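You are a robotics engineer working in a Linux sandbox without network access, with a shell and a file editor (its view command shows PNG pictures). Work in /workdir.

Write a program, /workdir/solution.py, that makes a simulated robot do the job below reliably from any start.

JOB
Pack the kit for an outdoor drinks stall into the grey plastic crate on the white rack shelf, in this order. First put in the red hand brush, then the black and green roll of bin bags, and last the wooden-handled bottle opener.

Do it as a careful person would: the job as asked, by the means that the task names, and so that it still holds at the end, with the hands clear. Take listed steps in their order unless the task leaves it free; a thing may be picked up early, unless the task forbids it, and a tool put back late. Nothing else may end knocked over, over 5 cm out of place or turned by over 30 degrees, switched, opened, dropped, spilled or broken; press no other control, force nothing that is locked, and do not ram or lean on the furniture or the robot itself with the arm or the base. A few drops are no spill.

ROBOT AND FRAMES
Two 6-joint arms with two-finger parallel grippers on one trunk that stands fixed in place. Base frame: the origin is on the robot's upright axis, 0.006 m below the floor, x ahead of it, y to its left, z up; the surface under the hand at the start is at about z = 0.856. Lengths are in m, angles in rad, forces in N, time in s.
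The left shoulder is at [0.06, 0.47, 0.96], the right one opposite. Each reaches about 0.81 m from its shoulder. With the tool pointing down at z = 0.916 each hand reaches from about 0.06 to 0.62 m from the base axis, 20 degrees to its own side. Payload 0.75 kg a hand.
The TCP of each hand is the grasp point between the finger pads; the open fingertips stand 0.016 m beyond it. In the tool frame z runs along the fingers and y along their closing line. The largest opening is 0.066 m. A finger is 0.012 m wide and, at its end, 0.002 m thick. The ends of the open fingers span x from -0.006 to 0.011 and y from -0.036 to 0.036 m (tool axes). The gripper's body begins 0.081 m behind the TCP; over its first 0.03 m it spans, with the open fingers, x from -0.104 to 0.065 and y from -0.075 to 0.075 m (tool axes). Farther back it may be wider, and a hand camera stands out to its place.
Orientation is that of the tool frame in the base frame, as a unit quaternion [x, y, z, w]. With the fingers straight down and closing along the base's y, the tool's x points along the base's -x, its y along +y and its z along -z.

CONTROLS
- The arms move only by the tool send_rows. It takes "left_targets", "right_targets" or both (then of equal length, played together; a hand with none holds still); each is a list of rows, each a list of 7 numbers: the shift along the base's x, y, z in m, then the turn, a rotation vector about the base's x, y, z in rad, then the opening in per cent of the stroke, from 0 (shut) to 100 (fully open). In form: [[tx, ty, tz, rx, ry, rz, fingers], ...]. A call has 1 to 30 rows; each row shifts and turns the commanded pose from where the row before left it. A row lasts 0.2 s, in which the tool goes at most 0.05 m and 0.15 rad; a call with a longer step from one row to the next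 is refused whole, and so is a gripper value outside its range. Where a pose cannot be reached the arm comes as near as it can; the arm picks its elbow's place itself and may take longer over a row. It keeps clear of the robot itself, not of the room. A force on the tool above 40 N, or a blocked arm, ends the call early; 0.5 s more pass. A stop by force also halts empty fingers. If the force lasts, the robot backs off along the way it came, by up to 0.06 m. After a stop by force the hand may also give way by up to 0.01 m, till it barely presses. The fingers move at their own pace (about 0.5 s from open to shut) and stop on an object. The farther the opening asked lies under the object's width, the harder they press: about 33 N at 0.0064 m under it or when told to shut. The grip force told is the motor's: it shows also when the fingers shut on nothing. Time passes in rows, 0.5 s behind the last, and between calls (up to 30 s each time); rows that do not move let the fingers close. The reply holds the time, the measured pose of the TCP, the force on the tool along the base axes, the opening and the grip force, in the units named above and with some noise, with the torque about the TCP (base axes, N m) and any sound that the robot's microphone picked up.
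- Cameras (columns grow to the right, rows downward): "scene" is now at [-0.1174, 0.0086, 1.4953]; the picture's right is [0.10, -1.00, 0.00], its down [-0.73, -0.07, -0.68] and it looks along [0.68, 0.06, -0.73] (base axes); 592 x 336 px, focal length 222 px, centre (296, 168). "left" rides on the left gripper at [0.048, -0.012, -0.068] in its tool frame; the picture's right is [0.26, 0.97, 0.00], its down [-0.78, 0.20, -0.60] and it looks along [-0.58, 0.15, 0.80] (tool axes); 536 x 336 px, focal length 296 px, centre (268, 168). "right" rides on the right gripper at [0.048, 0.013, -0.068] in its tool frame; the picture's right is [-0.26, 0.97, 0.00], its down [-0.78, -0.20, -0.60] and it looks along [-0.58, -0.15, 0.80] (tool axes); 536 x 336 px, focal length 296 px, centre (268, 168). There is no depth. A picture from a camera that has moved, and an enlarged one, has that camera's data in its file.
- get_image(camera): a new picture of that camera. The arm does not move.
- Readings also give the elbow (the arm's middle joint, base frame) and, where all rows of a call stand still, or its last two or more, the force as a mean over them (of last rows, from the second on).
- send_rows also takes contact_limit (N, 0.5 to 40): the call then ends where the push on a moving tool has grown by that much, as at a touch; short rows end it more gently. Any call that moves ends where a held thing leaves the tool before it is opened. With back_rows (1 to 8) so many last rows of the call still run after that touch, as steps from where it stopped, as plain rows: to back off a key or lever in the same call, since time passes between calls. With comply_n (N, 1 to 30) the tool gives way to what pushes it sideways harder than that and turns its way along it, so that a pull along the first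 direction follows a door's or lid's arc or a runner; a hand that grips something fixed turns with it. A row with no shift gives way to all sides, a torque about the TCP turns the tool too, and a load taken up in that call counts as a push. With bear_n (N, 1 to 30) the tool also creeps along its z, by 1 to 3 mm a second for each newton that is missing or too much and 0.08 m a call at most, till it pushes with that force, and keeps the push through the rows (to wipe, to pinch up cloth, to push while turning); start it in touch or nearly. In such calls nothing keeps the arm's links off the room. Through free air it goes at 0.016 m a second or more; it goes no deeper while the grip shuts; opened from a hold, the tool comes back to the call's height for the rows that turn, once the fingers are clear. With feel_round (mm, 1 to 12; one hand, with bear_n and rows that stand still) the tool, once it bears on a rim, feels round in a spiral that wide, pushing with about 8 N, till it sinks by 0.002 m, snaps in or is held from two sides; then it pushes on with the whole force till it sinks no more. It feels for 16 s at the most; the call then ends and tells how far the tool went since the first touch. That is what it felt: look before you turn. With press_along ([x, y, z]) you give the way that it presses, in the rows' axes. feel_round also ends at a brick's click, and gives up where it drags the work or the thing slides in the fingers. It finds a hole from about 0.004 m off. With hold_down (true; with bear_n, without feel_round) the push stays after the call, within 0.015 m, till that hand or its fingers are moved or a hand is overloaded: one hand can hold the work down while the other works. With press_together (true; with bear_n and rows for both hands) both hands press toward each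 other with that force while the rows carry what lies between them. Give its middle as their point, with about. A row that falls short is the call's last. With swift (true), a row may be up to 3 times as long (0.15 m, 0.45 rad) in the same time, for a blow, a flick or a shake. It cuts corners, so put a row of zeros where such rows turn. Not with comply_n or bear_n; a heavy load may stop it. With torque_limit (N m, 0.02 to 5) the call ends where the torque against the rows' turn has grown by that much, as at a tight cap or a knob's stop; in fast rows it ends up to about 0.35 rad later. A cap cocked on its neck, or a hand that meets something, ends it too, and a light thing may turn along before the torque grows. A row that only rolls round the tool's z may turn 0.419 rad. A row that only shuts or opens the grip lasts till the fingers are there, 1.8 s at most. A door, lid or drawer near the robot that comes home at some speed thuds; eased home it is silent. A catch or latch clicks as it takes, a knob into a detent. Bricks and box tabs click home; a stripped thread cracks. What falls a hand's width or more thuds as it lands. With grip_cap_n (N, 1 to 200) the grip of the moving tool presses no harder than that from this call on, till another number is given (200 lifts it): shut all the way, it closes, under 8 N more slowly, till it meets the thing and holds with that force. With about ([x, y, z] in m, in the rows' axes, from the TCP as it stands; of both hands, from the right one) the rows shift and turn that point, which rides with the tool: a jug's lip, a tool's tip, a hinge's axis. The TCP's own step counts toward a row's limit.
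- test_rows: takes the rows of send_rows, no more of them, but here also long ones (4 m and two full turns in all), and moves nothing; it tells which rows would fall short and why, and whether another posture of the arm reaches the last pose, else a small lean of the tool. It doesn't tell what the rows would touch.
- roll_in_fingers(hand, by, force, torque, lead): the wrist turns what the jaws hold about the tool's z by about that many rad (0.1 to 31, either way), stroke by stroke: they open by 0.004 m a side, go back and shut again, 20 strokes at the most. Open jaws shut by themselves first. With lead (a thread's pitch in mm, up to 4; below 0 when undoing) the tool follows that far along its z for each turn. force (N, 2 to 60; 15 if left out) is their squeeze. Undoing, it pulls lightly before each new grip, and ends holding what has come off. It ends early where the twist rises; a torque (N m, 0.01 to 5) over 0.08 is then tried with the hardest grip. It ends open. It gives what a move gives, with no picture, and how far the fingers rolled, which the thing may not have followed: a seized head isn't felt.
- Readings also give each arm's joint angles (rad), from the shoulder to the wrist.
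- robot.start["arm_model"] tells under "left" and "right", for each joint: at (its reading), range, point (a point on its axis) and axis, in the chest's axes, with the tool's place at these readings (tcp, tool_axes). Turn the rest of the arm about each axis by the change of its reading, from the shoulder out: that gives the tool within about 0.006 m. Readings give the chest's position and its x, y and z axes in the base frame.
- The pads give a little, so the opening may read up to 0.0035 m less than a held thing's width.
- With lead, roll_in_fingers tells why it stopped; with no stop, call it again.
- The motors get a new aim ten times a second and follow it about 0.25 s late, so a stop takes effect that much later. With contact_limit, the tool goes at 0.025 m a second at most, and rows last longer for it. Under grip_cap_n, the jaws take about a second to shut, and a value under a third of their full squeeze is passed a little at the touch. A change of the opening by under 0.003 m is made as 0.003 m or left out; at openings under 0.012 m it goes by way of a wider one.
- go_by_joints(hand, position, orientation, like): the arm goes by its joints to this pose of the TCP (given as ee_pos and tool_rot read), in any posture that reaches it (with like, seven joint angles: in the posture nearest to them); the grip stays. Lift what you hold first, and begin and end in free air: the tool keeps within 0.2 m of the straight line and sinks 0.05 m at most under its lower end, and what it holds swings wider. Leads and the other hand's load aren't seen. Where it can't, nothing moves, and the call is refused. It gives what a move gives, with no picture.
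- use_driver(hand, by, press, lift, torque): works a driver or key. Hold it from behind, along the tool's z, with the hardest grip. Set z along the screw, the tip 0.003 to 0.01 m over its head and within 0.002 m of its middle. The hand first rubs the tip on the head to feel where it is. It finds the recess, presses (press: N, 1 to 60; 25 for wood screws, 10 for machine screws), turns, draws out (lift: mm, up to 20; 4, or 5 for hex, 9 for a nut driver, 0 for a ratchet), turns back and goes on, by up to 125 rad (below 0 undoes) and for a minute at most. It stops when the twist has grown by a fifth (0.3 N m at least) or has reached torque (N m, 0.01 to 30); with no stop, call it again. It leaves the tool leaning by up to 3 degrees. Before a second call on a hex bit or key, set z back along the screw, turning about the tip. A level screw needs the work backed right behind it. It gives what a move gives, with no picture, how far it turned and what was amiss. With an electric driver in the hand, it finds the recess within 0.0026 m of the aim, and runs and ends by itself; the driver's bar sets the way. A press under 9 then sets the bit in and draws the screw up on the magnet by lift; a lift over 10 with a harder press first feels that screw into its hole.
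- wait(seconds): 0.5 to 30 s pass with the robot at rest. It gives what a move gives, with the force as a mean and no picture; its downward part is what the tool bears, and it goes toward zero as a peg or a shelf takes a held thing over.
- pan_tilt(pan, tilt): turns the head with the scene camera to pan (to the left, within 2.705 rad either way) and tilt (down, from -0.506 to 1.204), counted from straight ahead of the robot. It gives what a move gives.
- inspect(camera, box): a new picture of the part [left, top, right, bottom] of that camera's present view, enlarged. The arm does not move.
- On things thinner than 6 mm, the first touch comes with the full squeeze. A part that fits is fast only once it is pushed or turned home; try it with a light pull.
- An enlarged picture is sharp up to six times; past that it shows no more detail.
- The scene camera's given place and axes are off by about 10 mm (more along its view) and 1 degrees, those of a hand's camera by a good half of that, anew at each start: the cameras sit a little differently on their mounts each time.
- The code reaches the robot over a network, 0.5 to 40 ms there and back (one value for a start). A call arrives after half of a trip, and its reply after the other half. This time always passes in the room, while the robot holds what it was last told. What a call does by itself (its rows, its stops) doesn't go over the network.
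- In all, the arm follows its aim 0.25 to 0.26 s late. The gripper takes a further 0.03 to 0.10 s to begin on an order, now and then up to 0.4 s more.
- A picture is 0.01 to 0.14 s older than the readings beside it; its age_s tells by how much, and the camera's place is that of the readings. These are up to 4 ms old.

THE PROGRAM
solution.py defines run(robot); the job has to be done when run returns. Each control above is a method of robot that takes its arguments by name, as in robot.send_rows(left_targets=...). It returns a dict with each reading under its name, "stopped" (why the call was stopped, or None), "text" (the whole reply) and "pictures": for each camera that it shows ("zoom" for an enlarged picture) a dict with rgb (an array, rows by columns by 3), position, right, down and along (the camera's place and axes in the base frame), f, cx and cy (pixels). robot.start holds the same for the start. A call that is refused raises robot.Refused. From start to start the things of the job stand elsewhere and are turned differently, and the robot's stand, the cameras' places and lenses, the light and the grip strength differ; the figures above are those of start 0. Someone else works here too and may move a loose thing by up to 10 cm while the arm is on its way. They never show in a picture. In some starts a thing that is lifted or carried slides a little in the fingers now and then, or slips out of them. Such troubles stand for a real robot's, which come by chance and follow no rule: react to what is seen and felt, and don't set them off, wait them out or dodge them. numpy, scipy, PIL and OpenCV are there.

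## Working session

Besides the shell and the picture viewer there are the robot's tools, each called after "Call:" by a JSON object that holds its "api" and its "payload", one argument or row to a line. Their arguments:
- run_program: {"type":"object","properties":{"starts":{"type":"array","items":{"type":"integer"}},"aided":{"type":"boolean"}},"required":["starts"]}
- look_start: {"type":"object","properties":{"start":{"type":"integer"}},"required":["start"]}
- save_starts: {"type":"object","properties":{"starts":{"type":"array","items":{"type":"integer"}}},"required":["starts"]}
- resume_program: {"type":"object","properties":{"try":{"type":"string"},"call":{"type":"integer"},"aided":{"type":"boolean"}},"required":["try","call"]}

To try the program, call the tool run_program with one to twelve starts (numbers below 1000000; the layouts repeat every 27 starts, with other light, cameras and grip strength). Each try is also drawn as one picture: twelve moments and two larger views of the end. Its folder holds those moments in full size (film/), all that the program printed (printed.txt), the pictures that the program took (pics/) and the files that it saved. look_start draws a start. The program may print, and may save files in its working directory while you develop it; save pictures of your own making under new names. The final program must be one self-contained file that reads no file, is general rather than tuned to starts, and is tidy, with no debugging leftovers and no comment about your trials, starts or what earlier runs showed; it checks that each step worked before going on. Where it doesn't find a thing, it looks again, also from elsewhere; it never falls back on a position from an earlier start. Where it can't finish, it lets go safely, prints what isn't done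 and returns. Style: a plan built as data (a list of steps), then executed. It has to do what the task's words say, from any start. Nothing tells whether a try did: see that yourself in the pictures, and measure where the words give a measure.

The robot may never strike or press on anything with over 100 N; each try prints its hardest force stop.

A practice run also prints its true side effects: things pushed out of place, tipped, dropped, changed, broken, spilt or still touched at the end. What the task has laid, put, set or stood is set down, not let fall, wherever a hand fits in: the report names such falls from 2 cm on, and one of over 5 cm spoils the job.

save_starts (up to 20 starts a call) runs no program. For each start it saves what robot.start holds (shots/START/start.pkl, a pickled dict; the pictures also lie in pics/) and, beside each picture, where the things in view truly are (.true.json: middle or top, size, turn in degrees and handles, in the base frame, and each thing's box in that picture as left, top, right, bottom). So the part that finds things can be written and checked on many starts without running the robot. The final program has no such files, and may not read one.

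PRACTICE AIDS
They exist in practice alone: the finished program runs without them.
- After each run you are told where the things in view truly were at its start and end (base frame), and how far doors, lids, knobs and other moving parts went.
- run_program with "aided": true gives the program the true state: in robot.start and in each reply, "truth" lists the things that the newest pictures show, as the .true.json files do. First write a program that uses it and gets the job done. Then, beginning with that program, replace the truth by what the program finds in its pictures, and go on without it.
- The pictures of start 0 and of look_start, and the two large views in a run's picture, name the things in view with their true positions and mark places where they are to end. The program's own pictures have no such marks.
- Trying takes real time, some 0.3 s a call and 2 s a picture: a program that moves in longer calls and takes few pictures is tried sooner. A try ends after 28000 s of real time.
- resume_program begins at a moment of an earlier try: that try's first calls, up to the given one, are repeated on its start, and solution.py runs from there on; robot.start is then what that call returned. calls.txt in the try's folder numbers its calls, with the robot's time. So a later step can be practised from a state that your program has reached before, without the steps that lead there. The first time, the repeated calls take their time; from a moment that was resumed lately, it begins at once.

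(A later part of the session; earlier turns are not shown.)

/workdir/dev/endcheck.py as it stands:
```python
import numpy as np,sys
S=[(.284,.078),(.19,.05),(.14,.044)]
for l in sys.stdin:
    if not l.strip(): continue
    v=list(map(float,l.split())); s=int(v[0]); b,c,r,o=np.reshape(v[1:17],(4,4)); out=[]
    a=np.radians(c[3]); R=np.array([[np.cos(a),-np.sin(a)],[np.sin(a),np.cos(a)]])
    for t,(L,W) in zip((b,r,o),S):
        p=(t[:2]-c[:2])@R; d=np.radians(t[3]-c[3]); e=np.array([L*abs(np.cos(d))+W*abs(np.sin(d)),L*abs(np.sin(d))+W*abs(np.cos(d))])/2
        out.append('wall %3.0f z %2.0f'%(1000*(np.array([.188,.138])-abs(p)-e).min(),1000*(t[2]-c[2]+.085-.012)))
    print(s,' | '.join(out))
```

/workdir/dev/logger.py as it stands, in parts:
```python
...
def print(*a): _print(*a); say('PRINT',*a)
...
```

View /workdir/runs/021_start1009/film.png

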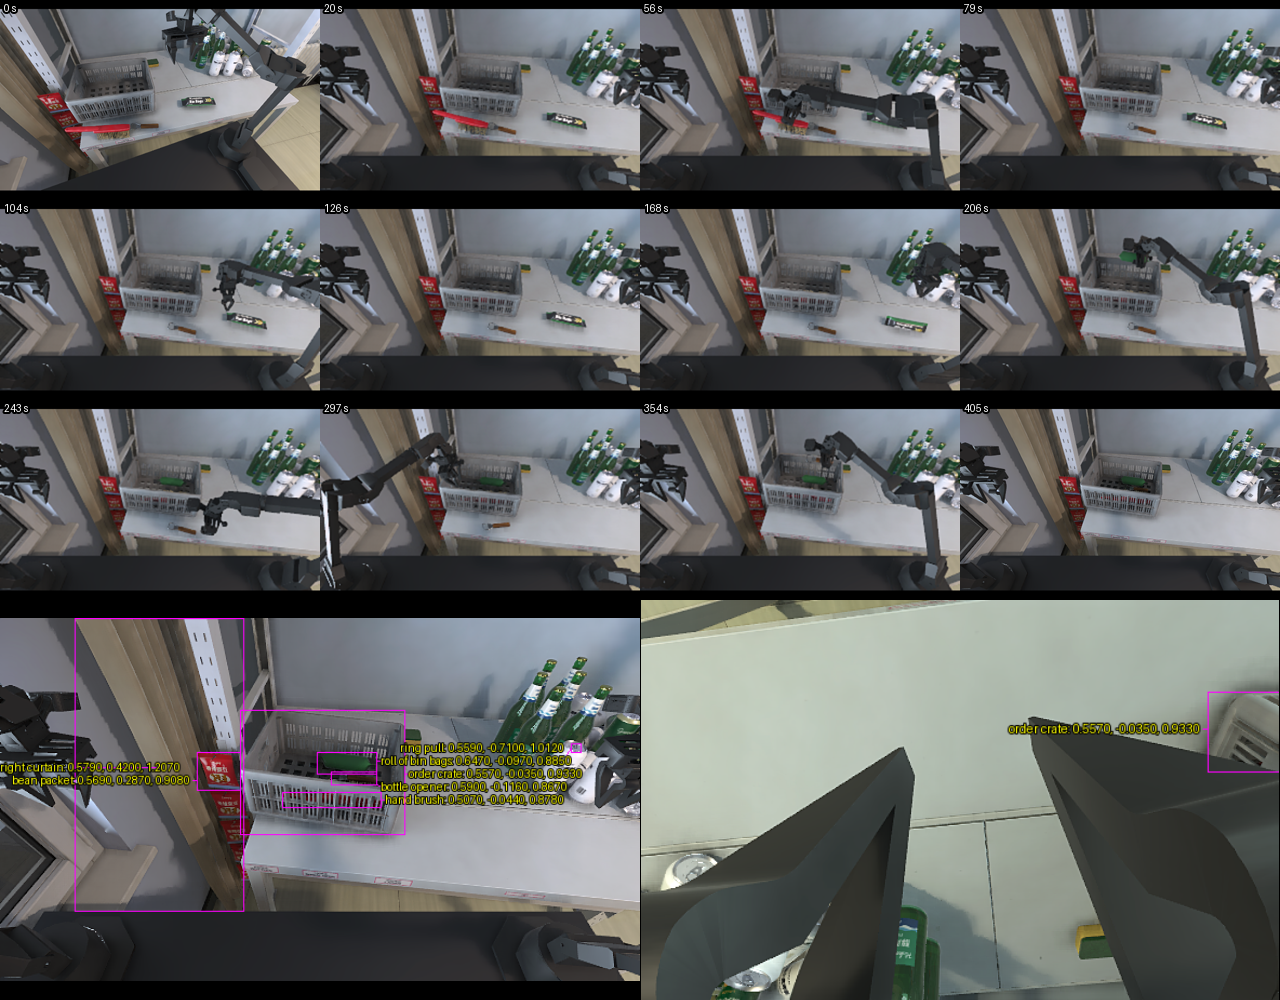

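View /workdir/runs/021_start1003/film.png

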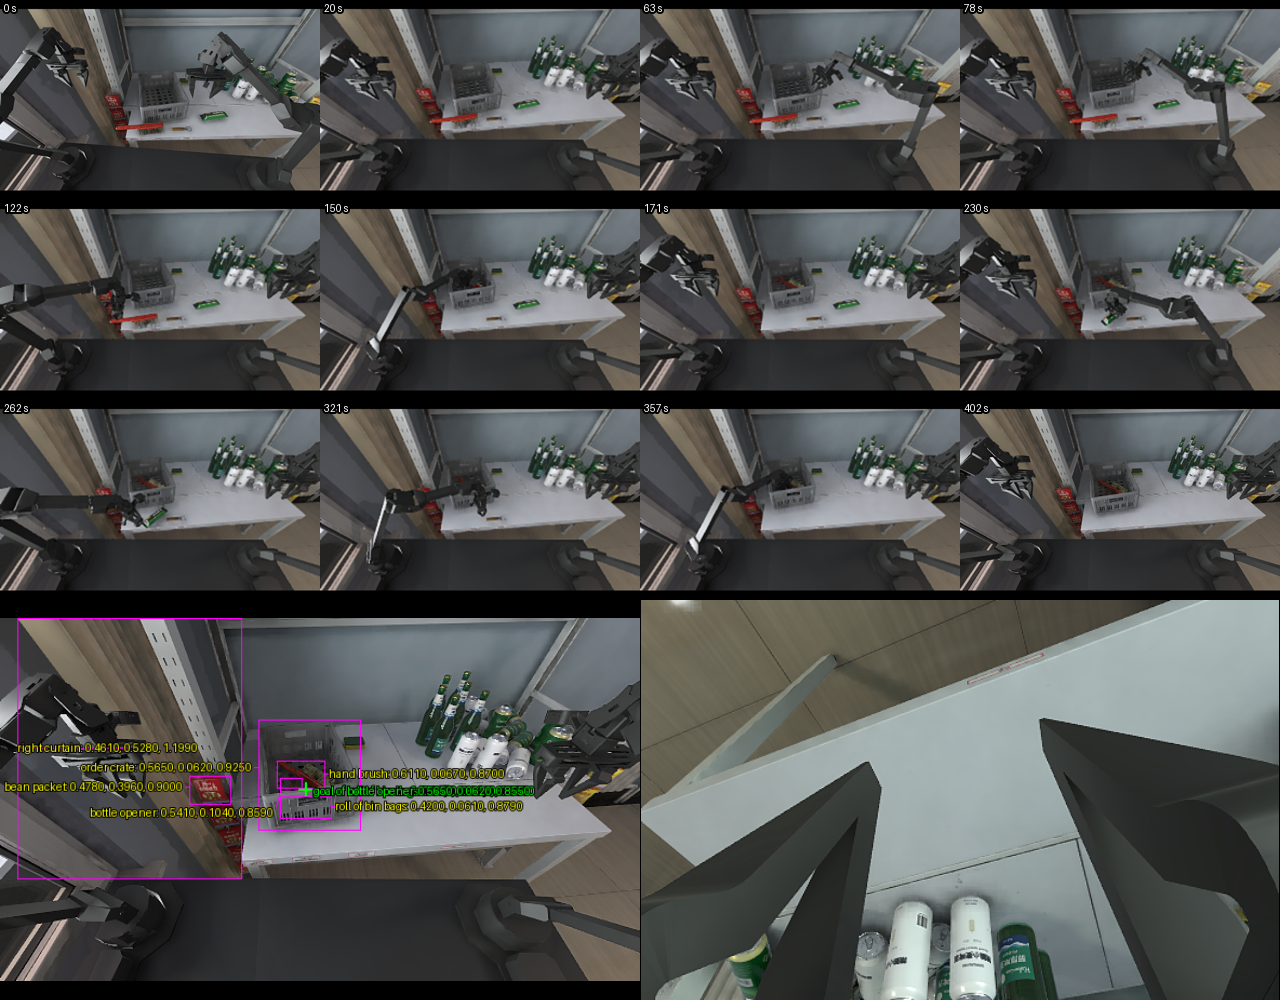

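Call:
{"api": "run_program", "payload": {
  "starts": [1015,1016,1017,1018,1019,1020,1021,1022,1023,1024,1025,1026]
}}

```text
start 1015: the program ran to its end; ended at 359 s after 189 calls; force stops 0; side effects: none; picture: runs/022_start1015/film.png
truly, at the start (base frame, m): hand brush middle [0.286, 0.168, 0.881], turned 67.0 degrees; order crate middle [0.55, 0.07, 0.927], turned 102.0 degrees; roll of bin bags middle [0.384, -0.322, 0.868], turned 34.0 degrees; bottle opener middle [0.294, -0.097, 0.849], turned -137.0 degrees; ring pull middle [0.63, -0.558, 1.006], turned to -0.0 degrees (shut 0.0, open 85.0); ring pull middle [0.613, -0.656, 1.006], turned to -0.0 degrees (shut 0.0, open 85.0); wheat beer can middle [0.631, -0.558, 0.925], turned -99.0 degrees; wheat beer can middle [0.614, -0.657, 0.925], turned -107.0 degrees; crown cap middle [0.739, -0.5, 1.115], turned -73.0 degrees
truly, at the end (base frame, m): hand brush middle [0.59, 0.11, 0.872], turned -75.0 degrees; order crate middle [0.55, 0.07, 0.927], turned 102.0 degrees; roll of bin bags middle [0.511, 0.002, 0.88], turned -93.0 degrees; bottle opener middle [0.47, 0.159, 0.861], turned 70.0 degrees; right curtain middle [0.458, 0.559, 1.201], slid to 0.6446 (shut 0.0, open 0.806); bean packet middle [0.47, 0.426, 0.902], turned -87.0 degrees; ring pull middle [0.63, -0.558, 1.006], turned to -0.0 degrees (shut 0.0, open 85.0)
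truly, parts that move: ring pull turns from 0 (shut) to 85 (open) degrees: -0 at the start, -0 to -0 on the way, -0 at the end; ring pull turns from 0 (shut) to 85 (open) degrees: -0 at the start, -0 to -0 on the way, -0 at the end; right curtain slides from 0 (shut) to 806 (open) mm: 644.6 at the start, 644.6 to 644.6 on the way, 644.6 at the end; ring pull turns from 0 (shut) to 85 (open) degrees: -0 at the start, -0 to -0 on the way, -0 at the end
Looking again: the hand brush does not lie as it was seen
The brush, the bin bags and the opener are in the crate.

start 1016: the program ran to its end; ended at 440 s after 227 calls; force stops 0; side effects: none; picture: runs/022_start1016/film.png
truly, at the start (base frame, m): hand brush middle [0.258, 0.092, 0.886], turned 104.0 degrees; order crate middle [0.522, 0.127, 0.932], turned 6.0 degrees; roll of bin bags middle [0.596, -0.286, 0.874], turned 4.0 degrees; bottle opener middle [0.302, -0.169, 0.855], turned 18.0 degrees; right curtain middle [0.463, 0.553, 1.206], slid to 0.6446 (shut 0.0, open 0.806); bean packet middle [0.474, 0.421, 0.907], turned -87.0 degrees; ring pull middle [0.618, -0.566, 1.011], turned to -0.0 degrees (shut 0.0, open 85.0); ring pull middle [0.6, -0.664, 1.011], turned to -0.0 degrees (shut 0.0, open 85.0); wheat beer can middle [0.619, -0.566, 0.931], turned -99.0 degrees; wheat beer can middle [0.601, -0.665, 0.931], turned -107.0 degrees; crown cap middle [0.728, -0.51, 1.121], turned -73.0 degrees; bean packet middle [0.474, 0.421, 0.762], turned -81.0 degrees
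truly, at the end (base frame, m): hand brush middle [0.55, 0.059, 0.877], turned -171.0 degrees; order crate middle [0.534, 0.141, 0.932], turned 9.0 degrees; roll of bin bags middle [0.583, 0.184, 0.886], turned 39.0 degrees; bottle opener middle [0.468, 0.19, 0.867], turned 39.0 degrees; right curtain middle [0.463, 0.553, 1.206], slid to 0.6446 (shut 0.0, open 0.806); bean packet middle [0.474, 0.421, 0.907], turned -87.0 degrees; ring pull middle [0.618, -0.566, 1.011], turned to -0.0 degrees (shut 0.0, open 85.0); ring pull middle [0.6, -0.664, 1.011], turned to -0.0 degrees (shut 0.0, open 85.0)
truly, parts that move: right curtain slides from 0 (shut) to 806 (open) mm: 644.6 at the start, 644.6 to 644.6 on the way, 644.6 at the end; ring pull turns from 0 (shut) to 85 (open) degrees: -0 at the start, -0 to -0 on the way, -0 at the end; ring pull turns from 0 (shut) to 85 (open) degrees: -0 at the start, -0 to -0 on the way, -0 at the end; ring pull turns from 0 (shut) to 85 (open) degrees: -0 at the start, -0 to -0 on the way, -0 at the end
The brush, the bin bags and the opener are in the crate.

start 1017: the program ran to its end; ended at 258 s after 135 calls; force stops 0; side effects: none; picture: runs/022_start1017/film.png
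truly, at the start (base frame, m): hand brush middle [0.296, 0.179, 0.882], turned 109.0 degrees; order crate middle [0.564, 0.005, 0.929], turned 93.0 degrees; roll of bin bags middle [0.513, -0.391, 0.87], turned -62.0 degrees; bottle opener middle [0.262, -0.072, 0.85], turned -51.0 degrees; right curtain middle [0.464, 0.533, 1.203], slid to 0.6446 (shut 0.0, open 0.806); bean packet middle [0.47, 0.399, 0.904], turned -89.0 degrees
truly, at the end (base frame, m): hand brush middle [0.642, 0.03, 0.874], turned 91.0 degrees; order crate middle [0.562, 0.006, 0.929], turned 94.0 degrees; roll of bin bags middle [0.534, -0.043, 0.882], turned 62.0 degrees; bottle opener middle [0.526, 0.071, 0.862], turned -115.0 degrees; right curtain middle [0.464, 0.533, 1.203], slid to 0.6446 (shut 0.0, open 0.806); bean packet middle [0.47, 0.399, 0.904], turned -89.0 degrees; ring pull middle [0.579, -0.592, 1.007], turned to -0.0 degrees (shut 0.0, open 85.0); ring pull middle [0.557, -0.689, 1.007], turned to -0.0 degrees (shut 0.0, open 85.0); wheat beer can middle [0.58, -0.592, 0.927], turned -101.0 degrees
truly, parts that move: right curtain slides from 0 (shut) to 806 (open) mm: 644.6 at the start, 644.6 to 644.6 on the way, 644.6 at the end; ring pull turns from 0 (shut) to 85 (open) degrees: -0 at the start, -0 to -0 on the way, -0 at the end; ring pull turns from 0 (shut) to 85 (open) degrees: -0 at the start, -0 to -0 on the way, -0 at the end; ring pull turns from 0 (shut) to 85 (open) degrees: -0 at the start, -0 to -0 on the way, -0 at the end; ring pull turns from 0 (shut) to 85 (open) degrees: -0 at the start, -0 to -0 on the way, -0 at the end; ring pull turns from 0 (shut) to 85 (open) degrees: -0 at the start, -0 to -0 on the way, -0 at the end
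Looking again: the bottle opener does not lie as it was seen
The brush, the bin bags and the opener are in the crate.

start 1018: the program ran to its end; ended at 427 s after 214 calls; force stops 0; side effects: none; picture: runs/022_start1018/film.png
truly, at the start (base frame, m): hand brush middle [0.357, 0.172, 0.895], turned -53.0 degrees; order crate middle [0.647, 0.164, 0.941], turned 96.0 degrees; roll of bin bags middle [0.672, -0.241, 0.883], turned 92.0 degrees; bottle opener middle [0.415, -0.107, 0.864], turned 70.0 degrees; right curtain middle [0.567, 0.578, 1.215], slid to 0.6446 (shut 0.0, open 0.806); bean packet middle [0.579, 0.445, 0.916], turned -87.0 degrees
truly, at the end (base frame, m): hand brush middle [0.658, 0.14, 0.886], turned 66.0 degrees; order crate middle [0.645, 0.165, 0.941], turned 96.0 degrees; roll of bin bags middle [0.62, 0.316, 0.893], turned -175.0 degrees; bottle opener middle [0.586, 0.217, 0.876], turned -147.0 degrees; right curtain middle [0.567, 0.578, 1.215], slid to 0.6446 (shut 0.0, open 0.806); bean packet middle [0.579, 0.445, 0.916], turned -87.0 degrees
truly, parts that move: right curtain slides from 0 (shut) to 806 (open) mm: 644.6 at the start, 644.6 to 644.6 on the way, 644.6 at the end; ring pull turns from 0 (shut) to 85 (open) degrees: -0 at the start, -0 to -0 on the way, -0 at the end
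Looking again: the roll of bin bags does not lie as it was seen
Looking again: the roll of bin bags does not lie as it was seen
The brush, the bin bags and the opener are in the crate.

start 1019: the program ran to its end; ended at 486 s after 269 calls; force stops 0; side effects: none; picture: runs/022_start1019/film.png
truly, at the start (base frame, m): hand brush middle [0.259, 0.122, 0.886], turned 80.0 degrees; order crate middle [0.608, 0.076, 0.932], turned 13.0 degrees; roll of bin bags middle [0.474, -0.393, 0.873], turned 34.0 degrees; bottle opener middle [0.298, -0.246, 0.853], turned 110.0 degrees; right curtain middle [0.497, 0.514, 1.206], slid to 0.6446 (shut 0.0, open 0.806); bean packet middle [0.498, 0.381, 0.907], turned -91.0 degrees
truly, at the end (base frame, m): hand brush middle [0.613, -0.009, 0.877], turned -163.0 degrees; order crate middle [0.608, 0.076, 0.932], turned 13.0 degrees; roll of bin bags middle [0.613, 0.13, 0.885], turned 160.0 degrees; bottle opener middle [0.516, 0.068, 0.865], turned 176.0 degrees; right curtain middle [0.497, 0.514, 1.206], slid to 0.6446 (shut 0.0, open 0.806); bean packet middle [0.498, 0.381, 0.907], turned -91.0 degrees; ring pull middle [0.573, -0.614, 1.01], turned to -0.0 degrees (shut 0.0, open 85.0); ring pull middle [0.548, -0.71, 1.01], turned to -0.0 degrees (shut 0.0, open 85.0); wheat beer can middle [0.574, -0.614, 0.93], turned -103.0 degrees
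truly, parts that move: right curtain slides from 0 (shut) to 806 (open) mm: 644.6 at the start, 644.6 to 644.6 on the way, 644.6 at the end; ring pull turns from 0 (shut) to 85 (open) degrees: -0 at the start, -0 to -0 on the way, -0 at the end; ring pull turns from 0 (shut) to 85 (open) degrees: -0 at the start, -0 to -0 on the way, -0 at the end; ring pull turns from 0 (shut) to 85 (open) degrees: -0 at the start, -0 to -0 on the way, -0 at the end; ring pull turns from 0 (shut) to 85 (open) degrees: -0 at the start, -0 to -0 on the way, -0 at the end
Looking again: the roll of bin bags does not lie as it was seen
Looking again: the roll of bin bags does not lie as it was seen
Looking again: stopped in row 9 (left hand): the held thing left the tool; the commanded pose is now the measured one
Looking again: stopped in row 7 (left hand): the held thing left the tool; the commanded pose is now the measured one
Looking again: stopped in row 9 (left hand): the held thing left the tool; the commanded pose is now the measured one
The brush, the bin bags and the opener are in the crate.

start 1020: the program ran to its end; ended at 231 s after 125 calls; force stops 0; side effects: none; picture: runs/022_start1020/film.png
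truly, at the start (base frame, m): hand brush middle [0.313, 0.162, 0.886], turned -85.0 degrees; order crate middle [0.542, 0.064, 0.933], turned 91.0 degrees; roll of bin bags middle [0.361, -0.368, 0.874], turned 119.0 degrees; bottle opener middle [0.296, -0.076, 0.854], turned 65.0 degrees; right curtain middle [0.556, 0.499, 1.207], slid to 0.6446 (shut 0.0, open 0.806); ring pull middle [0.58, -0.631, 1.011], turned to -0.0 degrees (shut 0.0, open 85.0); bean packet middle [0.551, 0.366, 0.908], turned -94.0 degrees; wheat beer can middle [0.581, -0.631, 0.931], turned -106.0 degrees; wheat beer can middle [0.551, -0.726, 0.931], turned -114.0 degrees
truly, at the end (base frame, m): hand brush middle [0.613, 0.075, 0.878], turned 93.0 degrees; order crate middle [0.542, 0.064, 0.933], turned 91.0 degrees; roll of bin bags middle [0.51, 0.01, 0.886], turned 77.0 degrees; bottle opener middle [0.502, 0.156, 0.866], turned 64.0 degrees; right curtain middle [0.556, 0.499, 1.207], slid to 0.6446 (shut 0.0, open 0.806); bean packet middle [0.551, 0.366, 0.908], turned -94.0 degrees; ring pull middle [0.58, -0.631, 1.011], turned to -0.0 degrees (shut 0.0, open 85.0)
truly, parts that move: right curtain slides from 0 (shut) to 806 (open) mm: 644.6 at the start, 644.6 to 644.6 on the way, 644.6 at the end; ring pull turns from 0 (shut) to 85 (open) degrees: -0 at the start, -0 to -0 on the way, -0 at the end; ring pull turns from 0 (shut) to 85 (open) degrees: -0 at the start, -0 to -0 on the way, -0 at the end; ring pull turns from 0 (shut) to 85 (open) degrees: -0 at the start, -0 to -0 on the way, -0 at the end; ring pull turns from 0 (shut) to 85 (open) degrees: -0 at the start, -0 to -0 on the way, -0 at the end
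The brush, the bin bags and the opener are in the crate.

start 1021: the program ran to its end; ended at 418 s after 221 calls; force stops 0; side effects: none; picture: runs/022_start1021/film.png
truly, at the start (base frame, m): hand brush middle [0.362, 0.244, 0.884], turned -70.0 degrees; order crate middle [0.691, 0.171, 0.93], turned 77.0 degrees; roll of bin bags middle [0.539, -0.187, 0.872], turned 41.0 degrees; bottle opener middle [0.374, -0.111, 0.852], turned 79.0 degrees; ring pull middle [0.641, -0.517, 1.009], turned to -0.0 degrees (shut 0.0, open 85.0); ring pull middle [0.614, -0.613, 1.009], turned to -0.0 degrees (shut 0.0, open 85.0); wheat beer can middle [0.642, -0.517, 0.929], turned -104.0 degrees; wheat beer can middle [0.615, -0.613, 0.929], turned -112.0 degrees
truly, at the end (base frame, m): hand brush middle [0.764, 0.159, 0.875], turned 81.0 degrees; order crate middle [0.687, 0.167, 0.93], turned 77.0 degrees; roll of bin bags middle [0.662, 0.237, 0.884], turned -70.0 degrees; bottle opener middle [0.621, 0.083, 0.864], turned 138.0 degrees; right curtain middle [0.582, 0.612, 1.204], slid to 0.6446 (shut 0.0, open 0.806); ring pull middle [0.614, -0.613, 1.009], turned to -0.0 degrees (shut 0.0, open 85.0); ring pull middle [0.641, -0.517, 1.009], turned to -0.0 degrees (shut 0.0, open 85.0)
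truly, parts that move: ring pull turns from 0 (shut) to 85 (open) degrees: -0 at the start, -0 to -0 on the way, -0 at the end; ring pull turns from 0 (shut) to 85 (open) degrees: -0 at the start, -0 to -0 on the way, -0 at the end; right curtain slides from 0 (shut) to 806 (open) mm: 644.6 at the start, 644.6 to 644.6 on the way, 644.6 at the end; ring pull turns from 0 (shut) to 85 (open) degrees: -0 at the start, -0 to -0 on the way, -0 at the end; ring pull turns from 0 (shut) to 85 (open) degrees: -0 at the start, -0 to -0 on the way, -0 at the end
The brush, the bin bags and the opener are in the crate.

start 1022: the program ran to its end; ended at 210 s after 112 calls; force stops 0; side effects: none; picture: runs/022_start1022/film.png
truly, at the start (base frame, m): hand brush middle [0.268, 0.18, 0.887], turned -81.0 degrees; order crate middle [0.511, -0.03, 0.933], turned -88.0 degrees; roll of bin bags middle [0.466, -0.353, 0.874], turned 81.0 degrees; bottle opener middle [0.297, -0.088, 0.855], turned -106.0 degrees; right curtain middle [0.487, 0.544, 1.207], slid to 0.6446 (shut 0.0, open 0.806); bean packet middle [0.493, 0.41, 0.908], turned -89.0 degrees; ring pull middle [0.603, -0.581, 1.011], turned to -0.0 degrees (shut 0.0, open 85.0); ring pull middle [0.581, -0.678, 1.011], turned to -0.0 degrees (shut 0.0, open 85.0); wheat beer can middle [0.604, -0.581, 0.931], turned -101.0 degrees; crown cap middle [0.715, -0.528, 1.121], turned -75.0 degrees; wheat beer can middle [0.582, -0.679, 0.931], turned -109.0 degrees; bean packet middle [0.493, 0.41, 0.763], turned -83.0 degrees
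truly, at the end (base frame, m): hand brush middle [0.435, -0.045, 0.878], turned -91.0 degrees; order crate middle [0.511, -0.03, 0.933], turned -88.0 degrees; roll of bin bags middle [0.597, -0.061, 0.886], turned 94.0 degrees; bottle opener middle [0.524, -0.096, 0.867], turned -89.0 degrees; right curtain middle [0.487, 0.544, 1.207], slid to 0.6446 (shut 0.0, open 0.806); bean packet middle [0.493, 0.41, 0.908], turned -89.0 degrees; ring pull middle [0.603, -0.581, 1.011], turned to -0.0 degrees (shut 0.0, open 85.0); ring pull middle [0.581, -0.678, 1.011], turned to -0.0 degrees (shut 0.0, open 85.0)
truly, parts that move: right curtain slides from 0 (shut) to 806 (open) mm: 644.6 at the start, 644.6 to 644.6 on the way, 644.6 at the end; ring pull turns from 0 (shut) to 85 (open) degrees: -0 at the start, -0 to -0 on the way, -0 at the end; ring pull turns from 0 (shut) to 85 (open) degrees: -0 at the start, -0 to -0 on the way, -0 at the end
The brush, the bin bags and the opener are in the crate.

start 1023: the program ran to its end; ended at 418 s after 228 calls; force stops 0; side effects: none; picture: runs/022_start1023/film.png
truly, at the start (base frame, m): hand brush middle [0.269, 0.218, 0.881], turned -73.0 degrees; order crate middle [0.516, 0.131, 0.927], turned -95.0 degrees; roll of bin bags middle [0.512, -0.204, 0.869], turned 146.0 degrees; bottle opener middle [0.304, -0.036, 0.849], turned -85.0 degrees; right curtain middle [0.45, 0.598, 1.201], slid to 0.6446 (shut 0.0, open 0.806); bean packet middle [0.467, 0.465, 0.902], turned -85.0 degrees; ring pull middle [0.661, -0.513, 1.006], turned to -0.0 degrees (shut 0.0, open 85.0); ring pull middle [0.647, -0.612, 1.006], turned to -0.0 degrees (shut 0.0, open 85.0); bean packet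 middle [0.467, 0.465, 0.757], turned -79.0 degrees; wheat beer can middle [0.662, -0.513, 0.926], turned -97.0 degrees; wheat beer can middle [0.648, -0.612, 0.926], turned -105.0 degrees
truly, at the end (base frame, m): hand brush middle [0.625, 0.138, 0.872], turned -94.0 degrees; order crate middle [0.532, 0.135, 0.927], turned -94.0 degrees; roll of bin bags middle [0.508, 0.068, 0.881], turned 73.0 degrees; bottle opener middle [0.483, 0.176, 0.861], turned -107.0 degrees; right curtain middle [0.45, 0.598, 1.201], slid to 0.6446 (shut 0.0, open 0.806); bean packet middle [0.467, 0.465, 0.902], turned -85.0 degrees
truly, parts that move: right curtain slides from 0 (shut) to 806 (open) mm: 644.6 at the start, 644.6 to 644.6 on the way, 644.6 at the end; ring pull turns from 0 (shut) to 85 (open) degrees: -0 at the start, -0 to -0 on the way, -0 at the end; ring pull turns from 0 (shut) to 85 (open) degrees: -0 at the start, -0 to -0 on the way, -0 at the end; ring pull turns from 0 (shut) to 85 (open) degrees: -0 at the start, -0 to -0 on the way, -0 at the end
Looking again: the roll of bin bags does not lie as it was seen
Looking again: the roll of bin bags does not lie as it was seen
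The brush, the bin bags and the opener are in the crate.

start 1024: the program ran to its end; ended at 267 s after 145 calls; force stops 0; side effects: none; picture: runs/022_start1024/film.png
truly, at the start (base frame, m): hand brush middle [0.256, 0.156, 0.895], turned 100.0 degrees; order crate middle [0.54, 0.009, 0.942], turned 113.0 degrees; roll of bin bags middle [0.566, -0.389, 0.883], turned -174.0 degrees; bottle opener middle [0.28, -0.2, 0.864], turned 97.0 degrees; right curtain middle [0.451, 0.532, 1.216], slid to 0.6446 (shut 0.0, open 0.806); bean packet middle [0.468, 0.4, 0.917], turned -85.0 degrees; ring pull middle [0.661, -0.579, 1.02], turned to -0.0 degrees (shut 0.0, open 85.0); ring pull middle [0.648, -0.678, 1.02], turned to -0.0 degrees (shut 0.0, open 85.0); bean packet middle [0.468, 0.4, 0.772], turned -79.0 degrees; wheat beer can middle [0.662, -0.579, 0.94], turned -97.0 degrees
truly, at the end (base frame, m): hand brush middle [0.618, 0.044, 0.887], turned 110.0 degrees; order crate middle [0.54, 0.009, 0.942], turned 113.0 degrees; roll of bin bags middle [0.476, 0.066, 0.895], turned 91.0 degrees; bottle opener middle [0.52, -0.079, 0.876], turned -122.0 degrees; right curtain middle [0.451, 0.532, 1.216], slid to 0.6446 (shut 0.0, open 0.806); bean packet middle [0.468, 0.4, 0.917], turned -85.0 degrees
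truly, parts that move: right curtain slides from 0 (shut) to 806 (open) mm: 644.6 at the start, 644.6 to 644.6 on the way, 644.6 at the end; ring pull turns from 0 (shut) to 85 (open) degrees: -0 at the start, -0 to -0 on the way, -0 at the end; ring pull turns from 0 (shut) to 85 (open) degrees: -0 at the start, -0 to -0 on the way, -0 at the end; ring pull turns from 0 (shut) to 85 (open) degrees: -0 at the start, -0 to -0 on the way, -0 at the end; ring pull turns from 0 (shut) to 85 (open) degrees: -0 at the start, -0 to -0 on the way, -0 at the end; ring pull turns from 0 (shut) to 85 (open) degrees: -0 at the start, -0 to -0 on the way, -0 at the end
The brush, the bin bags and the opener are in the crate.

start 1025: the program ran to its end; ended at 357 s after 190 calls; force stops 0; side effects: none; picture: runs/022_start1025/film.png
truly, at the start (base frame, m): hand brush middle [0.259, 0.204, 0.879], turned -78.0 degrees; order crate middle [0.572, 0.109, 0.925], turned -83.0 degrees; roll of bin bags middle [0.38, -0.299, 0.866], turned 63.0 degrees; bottle opener middle [0.293, -0.088, 0.847], turned 64.0 degrees; ring pull middle [0.603, -0.556, 1.004], turned to -0.0 degrees (shut 0.0, open 85.0); ring pull middle [0.584, -0.654, 1.004], turned to -0.0 degrees (shut 0.0, open 85.0); wheat beer can middle [0.604, -0.556, 0.923], turned -100.0 degrees; crown cap middle [0.713, -0.5, 1.113], turned -74.0 degrees; wheat beer can middle [0.585, -0.654, 0.923], turned -108.0 degrees
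truly, at the end (base frame, m): hand brush middle [0.59, 0.07, 0.87], turned 68.0 degrees; order crate middle [0.573, 0.108, 0.925], turned -83.0 degrees; roll of bin bags middle [0.488, 0.158, 0.877], turned 97.0 degrees; bottle opener middle [0.549, 0.203, 0.859], turned 82.0 degrees; right curtain middle [0.451, 0.564, 1.199], slid to 0.6446 (shut 0.0, open 0.806); bean packet middle [0.461, 0.431, 0.9], turned -88.0 degrees; ring pull middle [0.603, -0.556, 1.004], turned to -0.0 degrees (shut 0.0, open 85.0); ring pull middle [0.584, -0.654, 1.004], turned to -0.0 degrees (shut 0.0, open 85.0)
truly, parts that move: ring pull turns from 0 (shut) to 85 (open) degrees: -0 at the start, -0 to -0 on the way, -0 at the end; ring pull turns from 0 (shut) to 85 (open) degrees: -0 at the start, -0 to -0 on the way, -0 at the end; right curtain slides from 0 (shut) to 806 (open) mm: 644.6 at the start, 644.6 to 644.6 on the way, 644.6 at the end; ring pull turns from 0 (shut) to 85 (open) degrees: -0 at the start, -0 to -0 on the way, -0 at the end; ring pull turns from 0 (shut) to 85 (open) degrees: -0 at the start, -0 to -0 on the way, -0 at the end; ring pull turns from 0 (shut) to 85 (open) degrees: -0 at the start, -0 to -0 on the way, -0 at the end
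Looking again: the roll of bin bags does not lie as it was seen
The brush, the bin bags and the opener are in the crate.

start 1026: the program ran to its end; ended at 280 s after 156 calls; force stops 0; side effects: none; picture: runs/022_start1026/film.png
truly, at the start (base frame, m): hand brush middle [0.264, 0.177, 0.895], turned -43.0 degrees; order crate middle [0.596, 0.104, 0.941], turned 94.0 degrees; roll of bin bags middle [0.533, -0.225, 0.883], turned 177.0 degrees; bottle opener middle [0.318, -0.023, 0.863], turned 176.0 degrees; right curtain middle [0.516, 0.534, 1.215], slid to 0.6446 (shut 0.0, open 0.806); bean packet middle [0.522, 0.401, 0.916], turned -89.0 degrees; ring pull middle [0.634, -0.59, 1.02], turned to -0.0 degrees (shut 0.0, open 85.0); ring pull middle [0.612, -0.688, 1.02], turned to -0.0 degrees (shut 0.0, open 85.0); wheat beer can middle [0.635, -0.591, 0.94], turned -101.0 degrees; wheat beer can middle [0.613, -0.688, 0.94], turned -109.0 degrees
truly, at the end (base frame, m): hand brush middle [0.672, 0.105, 0.886], turned 94.0 degrees; order crate middle [0.595, 0.104, 0.941], turned 94.0 degrees; roll of bin bags middle [0.553, 0.063, 0.895], turned 126.0 degrees; bottle opener middle [0.578, 0.185, 0.875], turned 106.0 degrees; right curtain middle [0.516, 0.534, 1.215], slid to 0.6446 (shut 0.0, open 0.806); bean packet middle [0.522, 0.401, 0.916], turned -89.0 degrees; ring pull middle [0.634, -0.59, 1.02], turned to -0.0 degrees (shut 0.0, open 85.0)
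truly, parts that move: right curtain slides from 0 (shut) to 806 (open) mm: 644.6 at the start, 644.6 to 644.6 on the way, 644.6 at the end; ring pull turns from 0 (shut) to 85 (open) degrees: -0 at the start, -0 to -0 on the way, -0 at the end; ring pull turns from 0 (shut) to 85 (open) degrees: -0 at the start, -0 to -0 on the way, -0 at the end; ring pull turns from 0 (shut) to 85 (open) degrees: -0 at the start, -0 to -0 on the way, -0 at the end; ring pull turns from 0 (shut) to 85 (open) degrees: -0 at the start, -0 to -0 on the way, -0 at the end
The brush, the bin bags and the opener are in the crate.
```

```bash
cd /workdir && python3 dev/endcheck.py <<'E'
1015 .59 .11 .872 -75 .55 .07 .927 102 .511 .002 .88 -93 .47 .159 .861 70
1016 .55 .059 .877 -171 .534 .141 .932 9 .583 .184 .886 39 .468 .19 .867 39
1017 .642 .03 .874 91 .562 .006 .929 94 .534 -.043 .882 62 .526 .071 .862 -115
1018 .658 .14 .886 66 .645 .165 .941 96 .62 .316 .893 -175 .586 .217 .876 -147
1019 .613 -.009 .877 -163 .608 .076 .932 13 .613 .13 .885 160 .516 .068 .865 176
1020 .613 .075 .878 93 .542 .064 .933 91 .51 .01 .886 77 .502 .156 .866 64
1021 .764 .159 .875 81 .687 .167 .93 77 .662 .237 .884 -70 .621 .083 .864 138
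1022 .435 -.045 .878 -91 .511 -.03 .933 -88 .597 -.061 .886 94 .524 -.096 .867 -89
1023 .625 .138 .872 -94 .532 .135 .927 -94 .508 .068 .881 73 .483 .176 .861 -107
1024 .618 .044 .887 110 .54 .009 .942 113 .476 .066 .895 91 .52 -.079 .876 -122
1025 .59 .07 .87 68 .573 .108 .925 -83 .488 .158 .877 97 .549 .203 .859 82
1026 .672 .105 .886 94 .595 .104 .941 94 .553 .063 .895 126 .578 .185 .875 106
E
sed -n 27,38p runs/021_start1009/calls.txt
```

```text
1015 wall  13 z 18 | wall  31 z 26 | wall  13 z  7
1016 wall  16 z 18 | wall  34 z 27 | wall  25 z  8
1017 wall  10 z 18 | wall  35 z 26 | wall  49 z  6
1018 wall  19 z 18 | wall   9 z 25 | wall  12 z  8
1019 wall   5 z 18 | wall  14 z 26 | wall  23 z  6
1020 wall  23 z 18 | wall  36 z 26 | wall  23 z  6
1021 wall  12 z 18 | wall  25 z 27 | wall  21 z  7
1022 wall  15 z 18 | wall  25 z 26 | wall  51 z  7
1023 wall   6 z 18 | wall  21 z 27 | wall  49 z  7
1024 wall   6 z 18 | wall  13 z 26 | wall  15 z  7
1025 wall   5 z 18 | wall  33 z 25 | wall  17 z  7
1026 wall  22 z 18 | wall  22 z 27 | wall  33 z  7
27 59.6 s get_image
28 61.7 s send_rows
29 64.4 s send_rows
30 70.6 s send_rows
31 71.7 s send_rows
32 74.4 s send_rows
33 79.4 s send_rows
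34 86.0 s send_rows
35 87.3 s send_rows
36 87.3 s get_image
37 94.5 s send_rows
38 95.8 s send_rows
```

View /workdir/runs/022_start1019/film.png

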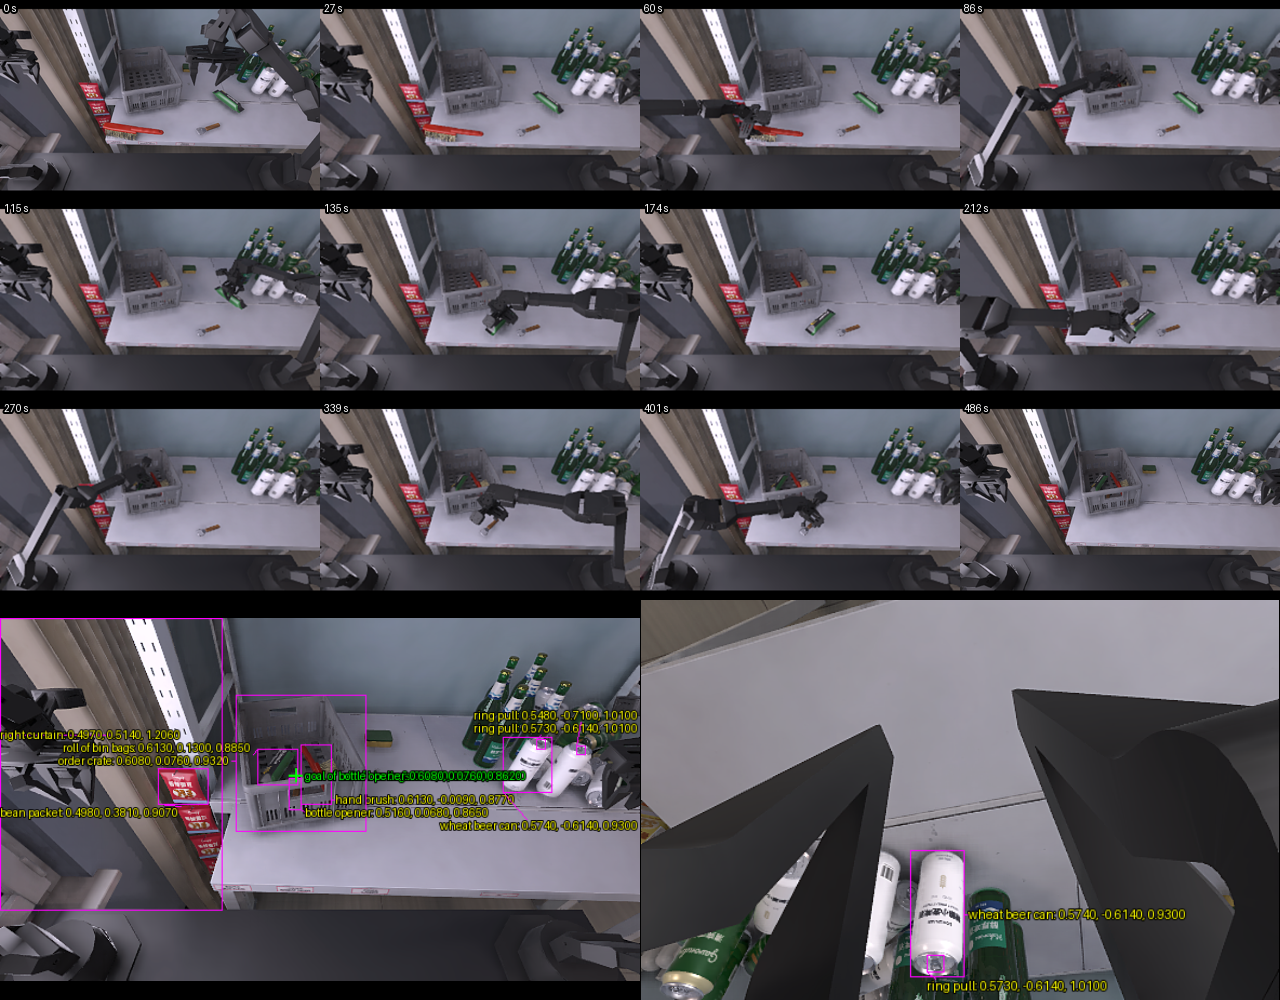

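Call:
{"api": "run_program", "payload": {
  "starts": [1027,1028,1029]
}}

```text
start 1027: the program ran to its end; ended at 327 s after 186 calls; force stops 0; side effects: none; picture: runs/023_start1027/film.png
truly, at the start (base frame, m): hand brush middle [0.249, 0.245, 0.881], turned -57.0 degrees; order crate middle [0.601, 0.066, 0.928], turned -27.0 degrees; roll of bin bags middle [0.484, -0.403, 0.869], turned 90.0 degrees; bottle opener middle [0.294, -0.233, 0.85], turned -159.0 degrees; right curtain middle [0.515, 0.51, 1.202], slid to 0.6446 (shut 0.0, open 0.806); bean packet middle [0.512, 0.377, 0.903], turned -93.0 degrees
truly, at the end (base frame, m): hand brush middle [0.614, 0.038, 0.873], turned 175.0 degrees; order crate middle [0.601, 0.066, 0.928], turned -27.0 degrees; roll of bin bags middle [0.584, 0.167, 0.879], turned -29.0 degrees; bottle opener middle [0.53, 0.127, 0.862], turned 165.0 degrees; right curtain middle [0.515, 0.51, 1.202], slid to 0.6446 (shut 0.0, open 0.806); bean packet middle [0.512, 0.377, 0.903], turned -93.0 degrees; ring pull middle [0.555, -0.62, 1.006], turned to -0.0 degrees (shut 0.0, open 85.0); wheat beer can middle [0.556, -0.62, 0.926], turned -105.0 degrees
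truly, parts that move: right curtain slides from 0 (shut) to 806 (open) mm: 644.6 at the start, 644.6 to 644.6 on the way, 644.6 at the end; ring pull turns from 0 (shut) to 85 (open) degrees: -0 at the start, -0 to -0 on the way, -0 at the end
The brush, the bin bags and the opener are in the crate.

start 1028: the program ran to its end; ended at 307 s after 171 calls; force stops 0; side effects: none; picture: runs/023_start1028/film.png
truly, at the start (base frame, m): hand brush middle [0.288, 0.192, 0.897], turned -61.0 degrees; order crate middle [0.55, 0.051, 0.943], turned 88.0 degrees; roll of bin bags middle [0.496, -0.312, 0.884], turned 161.0 degrees; bottle opener middle [0.316, -0.186, 0.865], turned 48.0 degrees; right curtain middle [0.433, 0.56, 1.217], slid to 0.6446 (shut 0.0, open 0.806); bean packet middle [0.453, 0.428, 0.918], turned -83.0 degrees; ring pull middle [0.666, -0.546, 1.021], turned to -0.0 degrees (shut 0.0, open 85.0); ring pull middle [0.655, -0.645, 1.021], turned to -0.0 degrees (shut 0.0, open 85.0); bean packet middle [0.453, 0.428, 0.773], turned -77.0 degrees; wheat beer can middle [0.667, -0.546, 0.941], turned -95.0 degrees
truly, at the end (base frame, m): hand brush middle [0.623, 0.046, 0.888], turned 88.0 degrees; order crate middle [0.55, 0.051, 0.943], turned 88.0 degrees; roll of bin bags middle [0.508, -0.004, 0.896], turned 75.0 degrees; bottle opener middle [0.497, 0.128, 0.877], turned -122.0 degrees; right curtain middle [0.433, 0.56, 1.217], slid to 0.6446 (shut 0.0, open 0.806); bean packet middle [0.453, 0.428, 0.918], turned -83.0 degrees
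truly, parts that move: right curtain slides from 0 (shut) to 806 (open) mm: 644.6 at the start, 644.6 to 644.6 on the way, 644.6 at the end; ring pull turns from 0 (shut) to 85 (open) degrees: -0 at the start, -0 to -0 on the way, -0 at the end; ring pull turns from 0 (shut) to 85 (open) degrees: -0 at the start, -0 to -0 on the way, -0 at the end; ring pull turns from 0 (shut) to 85 (open) degrees: -0 at the start, -0 to -0 on the way, -0 at the end; ring pull turns from 0 (shut) to 85 (open) degrees: -0 at the start, -0 to -0 on the way, -0 at the end
The brush, the bin bags and the opener are in the crate.

start 1029: the program ran to its end; ended at 369 s after 210 calls; force stops 0; side effects: none; picture: runs/023_start1029/film.png
truly, at the start (base frame, m): hand brush middle [0.336, 0.253, 0.895], turned -115.0 degrees; order crate middle [0.631, 0.14, 0.941], turned -86.0 degrees; roll of bin bags middle [0.531, -0.237, 0.883], turned 126.0 degrees; bottle opener middle [0.315, -0.05, 0.863], turned -30.0 degrees; ring pull middle [0.577, -0.524, 1.02], turned to -0.0 degrees (shut 0.0, open 85.0); ring pull middle [0.544, -0.619, 1.02], turned to -0.0 degrees (shut 0.0, open 85.0); wheat beer can middle [0.578, -0.525, 0.94], turned -108.0 degrees; wheat beer can middle [0.545, -0.619, 0.94], turned -116.0 degrees; crown cap middle [0.693, -0.485, 1.13], turned -82.0 degrees; ring pull middle [0.478, -0.721, 0.888], turned to -0.0 degrees (shut 0.0, open 85.0); ring pull middle [0.601, -0.591, 0.891], turned to -0.0 degrees (shut 0.0, open 85.0); crown cap middle [0.708, -0.621, 1.13], turned -104.0 degrees; beer bottle middle [0.693, -0.485, 0.994], turned -82.0 degrees
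truly, at the end (base frame, m): hand brush middle [0.705, 0.153, 0.886], turned 91.0 degrees; order crate middle [0.631, 0.14, 0.941], turned -86.0 degrees; roll of bin bags middle [0.575, 0.138, 0.895], turned 120.0 degrees; bottle opener middle [0.612, 0.231, 0.875], turned 106.0 degrees; ring pull middle [0.544, -0.619, 1.02], turned to -0.0 degrees (shut 0.0, open 85.0); ring pull middle [0.577, -0.524, 1.02], turned to -0.0 degrees (shut 0.0, open 85.0); wheat beer can middle [0.545, -0.619, 0.94], turned -116.0 degrees; wheat beer can middle [0.578, -0.525, 0.94], turned -108.0 degrees; right curtain middle [0.587, 0.606, 1.215], slid to 0.6446 (shut 0.0, open 0.806); bean packet middle [0.578, 0.473, 0.916], turned -96.0 degrees; ring pull middle [0.478, -0.721, 0.888], turned to -0.0 degrees (shut 0.0, open 85.0)
truly, parts that move: ring pull turns from 0 (shut) to 85 (open) degrees: -0 at the start, -0 to -0 on the way, -0 at the end; ring pull turns from 0 (shut) to 85 (open) degrees: -0 at the start, -0 to -0 on the way, -0 at the end; ring pull turns from 0 (shut) to 85 (open) degrees: -0 at the start, -0 to -0 on the way, -0 at the end; ring pull turns from 0 (shut) to 85 (open) degrees: -0 at the start, -0 to -0 on the way, -0 at the end; right curtain slides from 0 (shut) to 806 (open) mm: 644.6 at the start, 644.6 to 644.6 on the way, 644.6 at the end
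Looking again: stopped in row 4 (left hand): the held thing left the tool; the commanded pose is now the measured one
The brush, the bin bags and the opener are in the crate.
```

```bash
cd /workdir && python3 dev/endcheck.py <<'E'
1027 .614 .038 .873 175 .601 .066 .928 -27 .584 .167 .879 -29 .53 .127 .862 165
1028 .623 .046 .888 88 .55 .051 .943 88 .508 -.004 .896 75 .497 .128 .877 -122
1029 .705 .153 .886 91 .631 .14 .941 -86 .575 .138 .895 120 .612 .231 .875 106
E
python3 - <<'E'
import glob,re
for r in sorted(glob.glob('runs/02[123]_*')):
    s=''.join(l.split()[3][0] for l in open(r+'/calls.txt') if len(l.split())>3)
    p=open(r+'/printed.txt').read()
    print(r[-4:],'set down',len(re.findall('sis{8,}g',s)),'slips',p.count('left the tool'),'relooks',p.count('does not lie'),'same file',open(r+'/solution.py').read()==open('solution.py').read())
E
grep -n "#" solution.py | cut -c1-130; grep -n -E "^import|^from|print\(" solution.py
```

```text
1027 wall  17 z 18 | wall  27 z 24 | wall  24 z  7
1028 wall  26 z 18 | wall  33 z 26 | wall  28 z  7
1029 wall  17 z 18 | wall  18 z 27 | wall  23 z  7
1003 set down 3 slips 0 relooks 0 same file True
1004 set down 3 slips 0 relooks 1 same file True
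1005 set down 3 slips 2 relooks 4 same file True
1006 set down 3 slips 0 relooks 2 same file True
1007 set down 3 slips 0 relooks 0 same file True
1008 set down 3 slips 0 relooks 4 same file True
1009 set down 2 slips 4 relooks 1 same file True
1010 set down 3 slips 0 relooks 0 same file True
1011 set down 3 slips 1 relooks 0 same file True
1012 set down 3 slips 0 relooks 0 same file True
1013 set down 3 slips 0 relooks 0 same file True
1014 set down 3 slips 0 relooks 0 same file True
1015 set down 3 slips 0 relooks 1 same file True
1016 set down 3 slips 0 relooks 0 same file True
1017 set down 3 slips 0 relooks 1 same file True
1018 set down 3 slips 0 relooks 2 same file True
1019 set down 3 slips 3 relooks 2 same file True
1020 set down 3 slips 0 relooks 0 same file True
1021 set down 3 slips 0 relooks 0 same file True
1022 set down 3 slips 0 relooks 0 same file True
1023 set down 3 slips 0 relooks 2 same file True
1024 set down 3 slips 0 relooks 0 same file True
1025 set down 3 slips 0 relooks 1 same file True
1026 set down 3 slips 0 relooks 0 same file True
1027 set down 3 slips 0 relooks 0 same file True
1028 set down 3 slips 0 relooks 0 same file True
1029 set down 3 slips 1 relooks 0 same file True
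24:# ---------------------------------------------------------------- geometry
87:# ---------------------------------------------------------------- pictures
179:# ---------------------------------------------------------------- finding the crate
319:# ---------------------------------------------------------------- the things
411:# ---------------------------------------------------------------- finding the things
555:# ---------------------------------------------------------------- finding the rack and the fingers
562:# Rounded boxes to keep out of, in the rack's frame: x, y, half sizes, rounding and height.
651:# ---------------------------------------------------------------- the arms' reach and shape
802:# ---------------------------------------------------------------- choosing grips, spots and ways
1235:# ---------------------------------------------------------------- the robot
1399:# ---------------------------------------------------------------- looking
1564:# ---------------------------------------------------------------- the job
9:import functools
10:import itertools
11:from dataclasses import dataclass, replace
13:import cv2
14:import numpy as np
15:from scipy.ndimage import map_coordinates
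16:from scipy.optimize import least_squares
17:from scipy.spatial.transform import Rotation
1428:                print(f"Looking again: {trouble}")
1628:            print(f"Looking elsewhere: {trouble}")
1798:                print(f"Looking again: {trouble}")
1823:            print(f"Could not tidy up: {trouble}")
1839:            print(f"Stopped: {problem}. Not done: " + "; ".join(step[0] for step in PLAN[number:]))
1842:    print("The brush, the bin bags and the opener are in the crate.")
```

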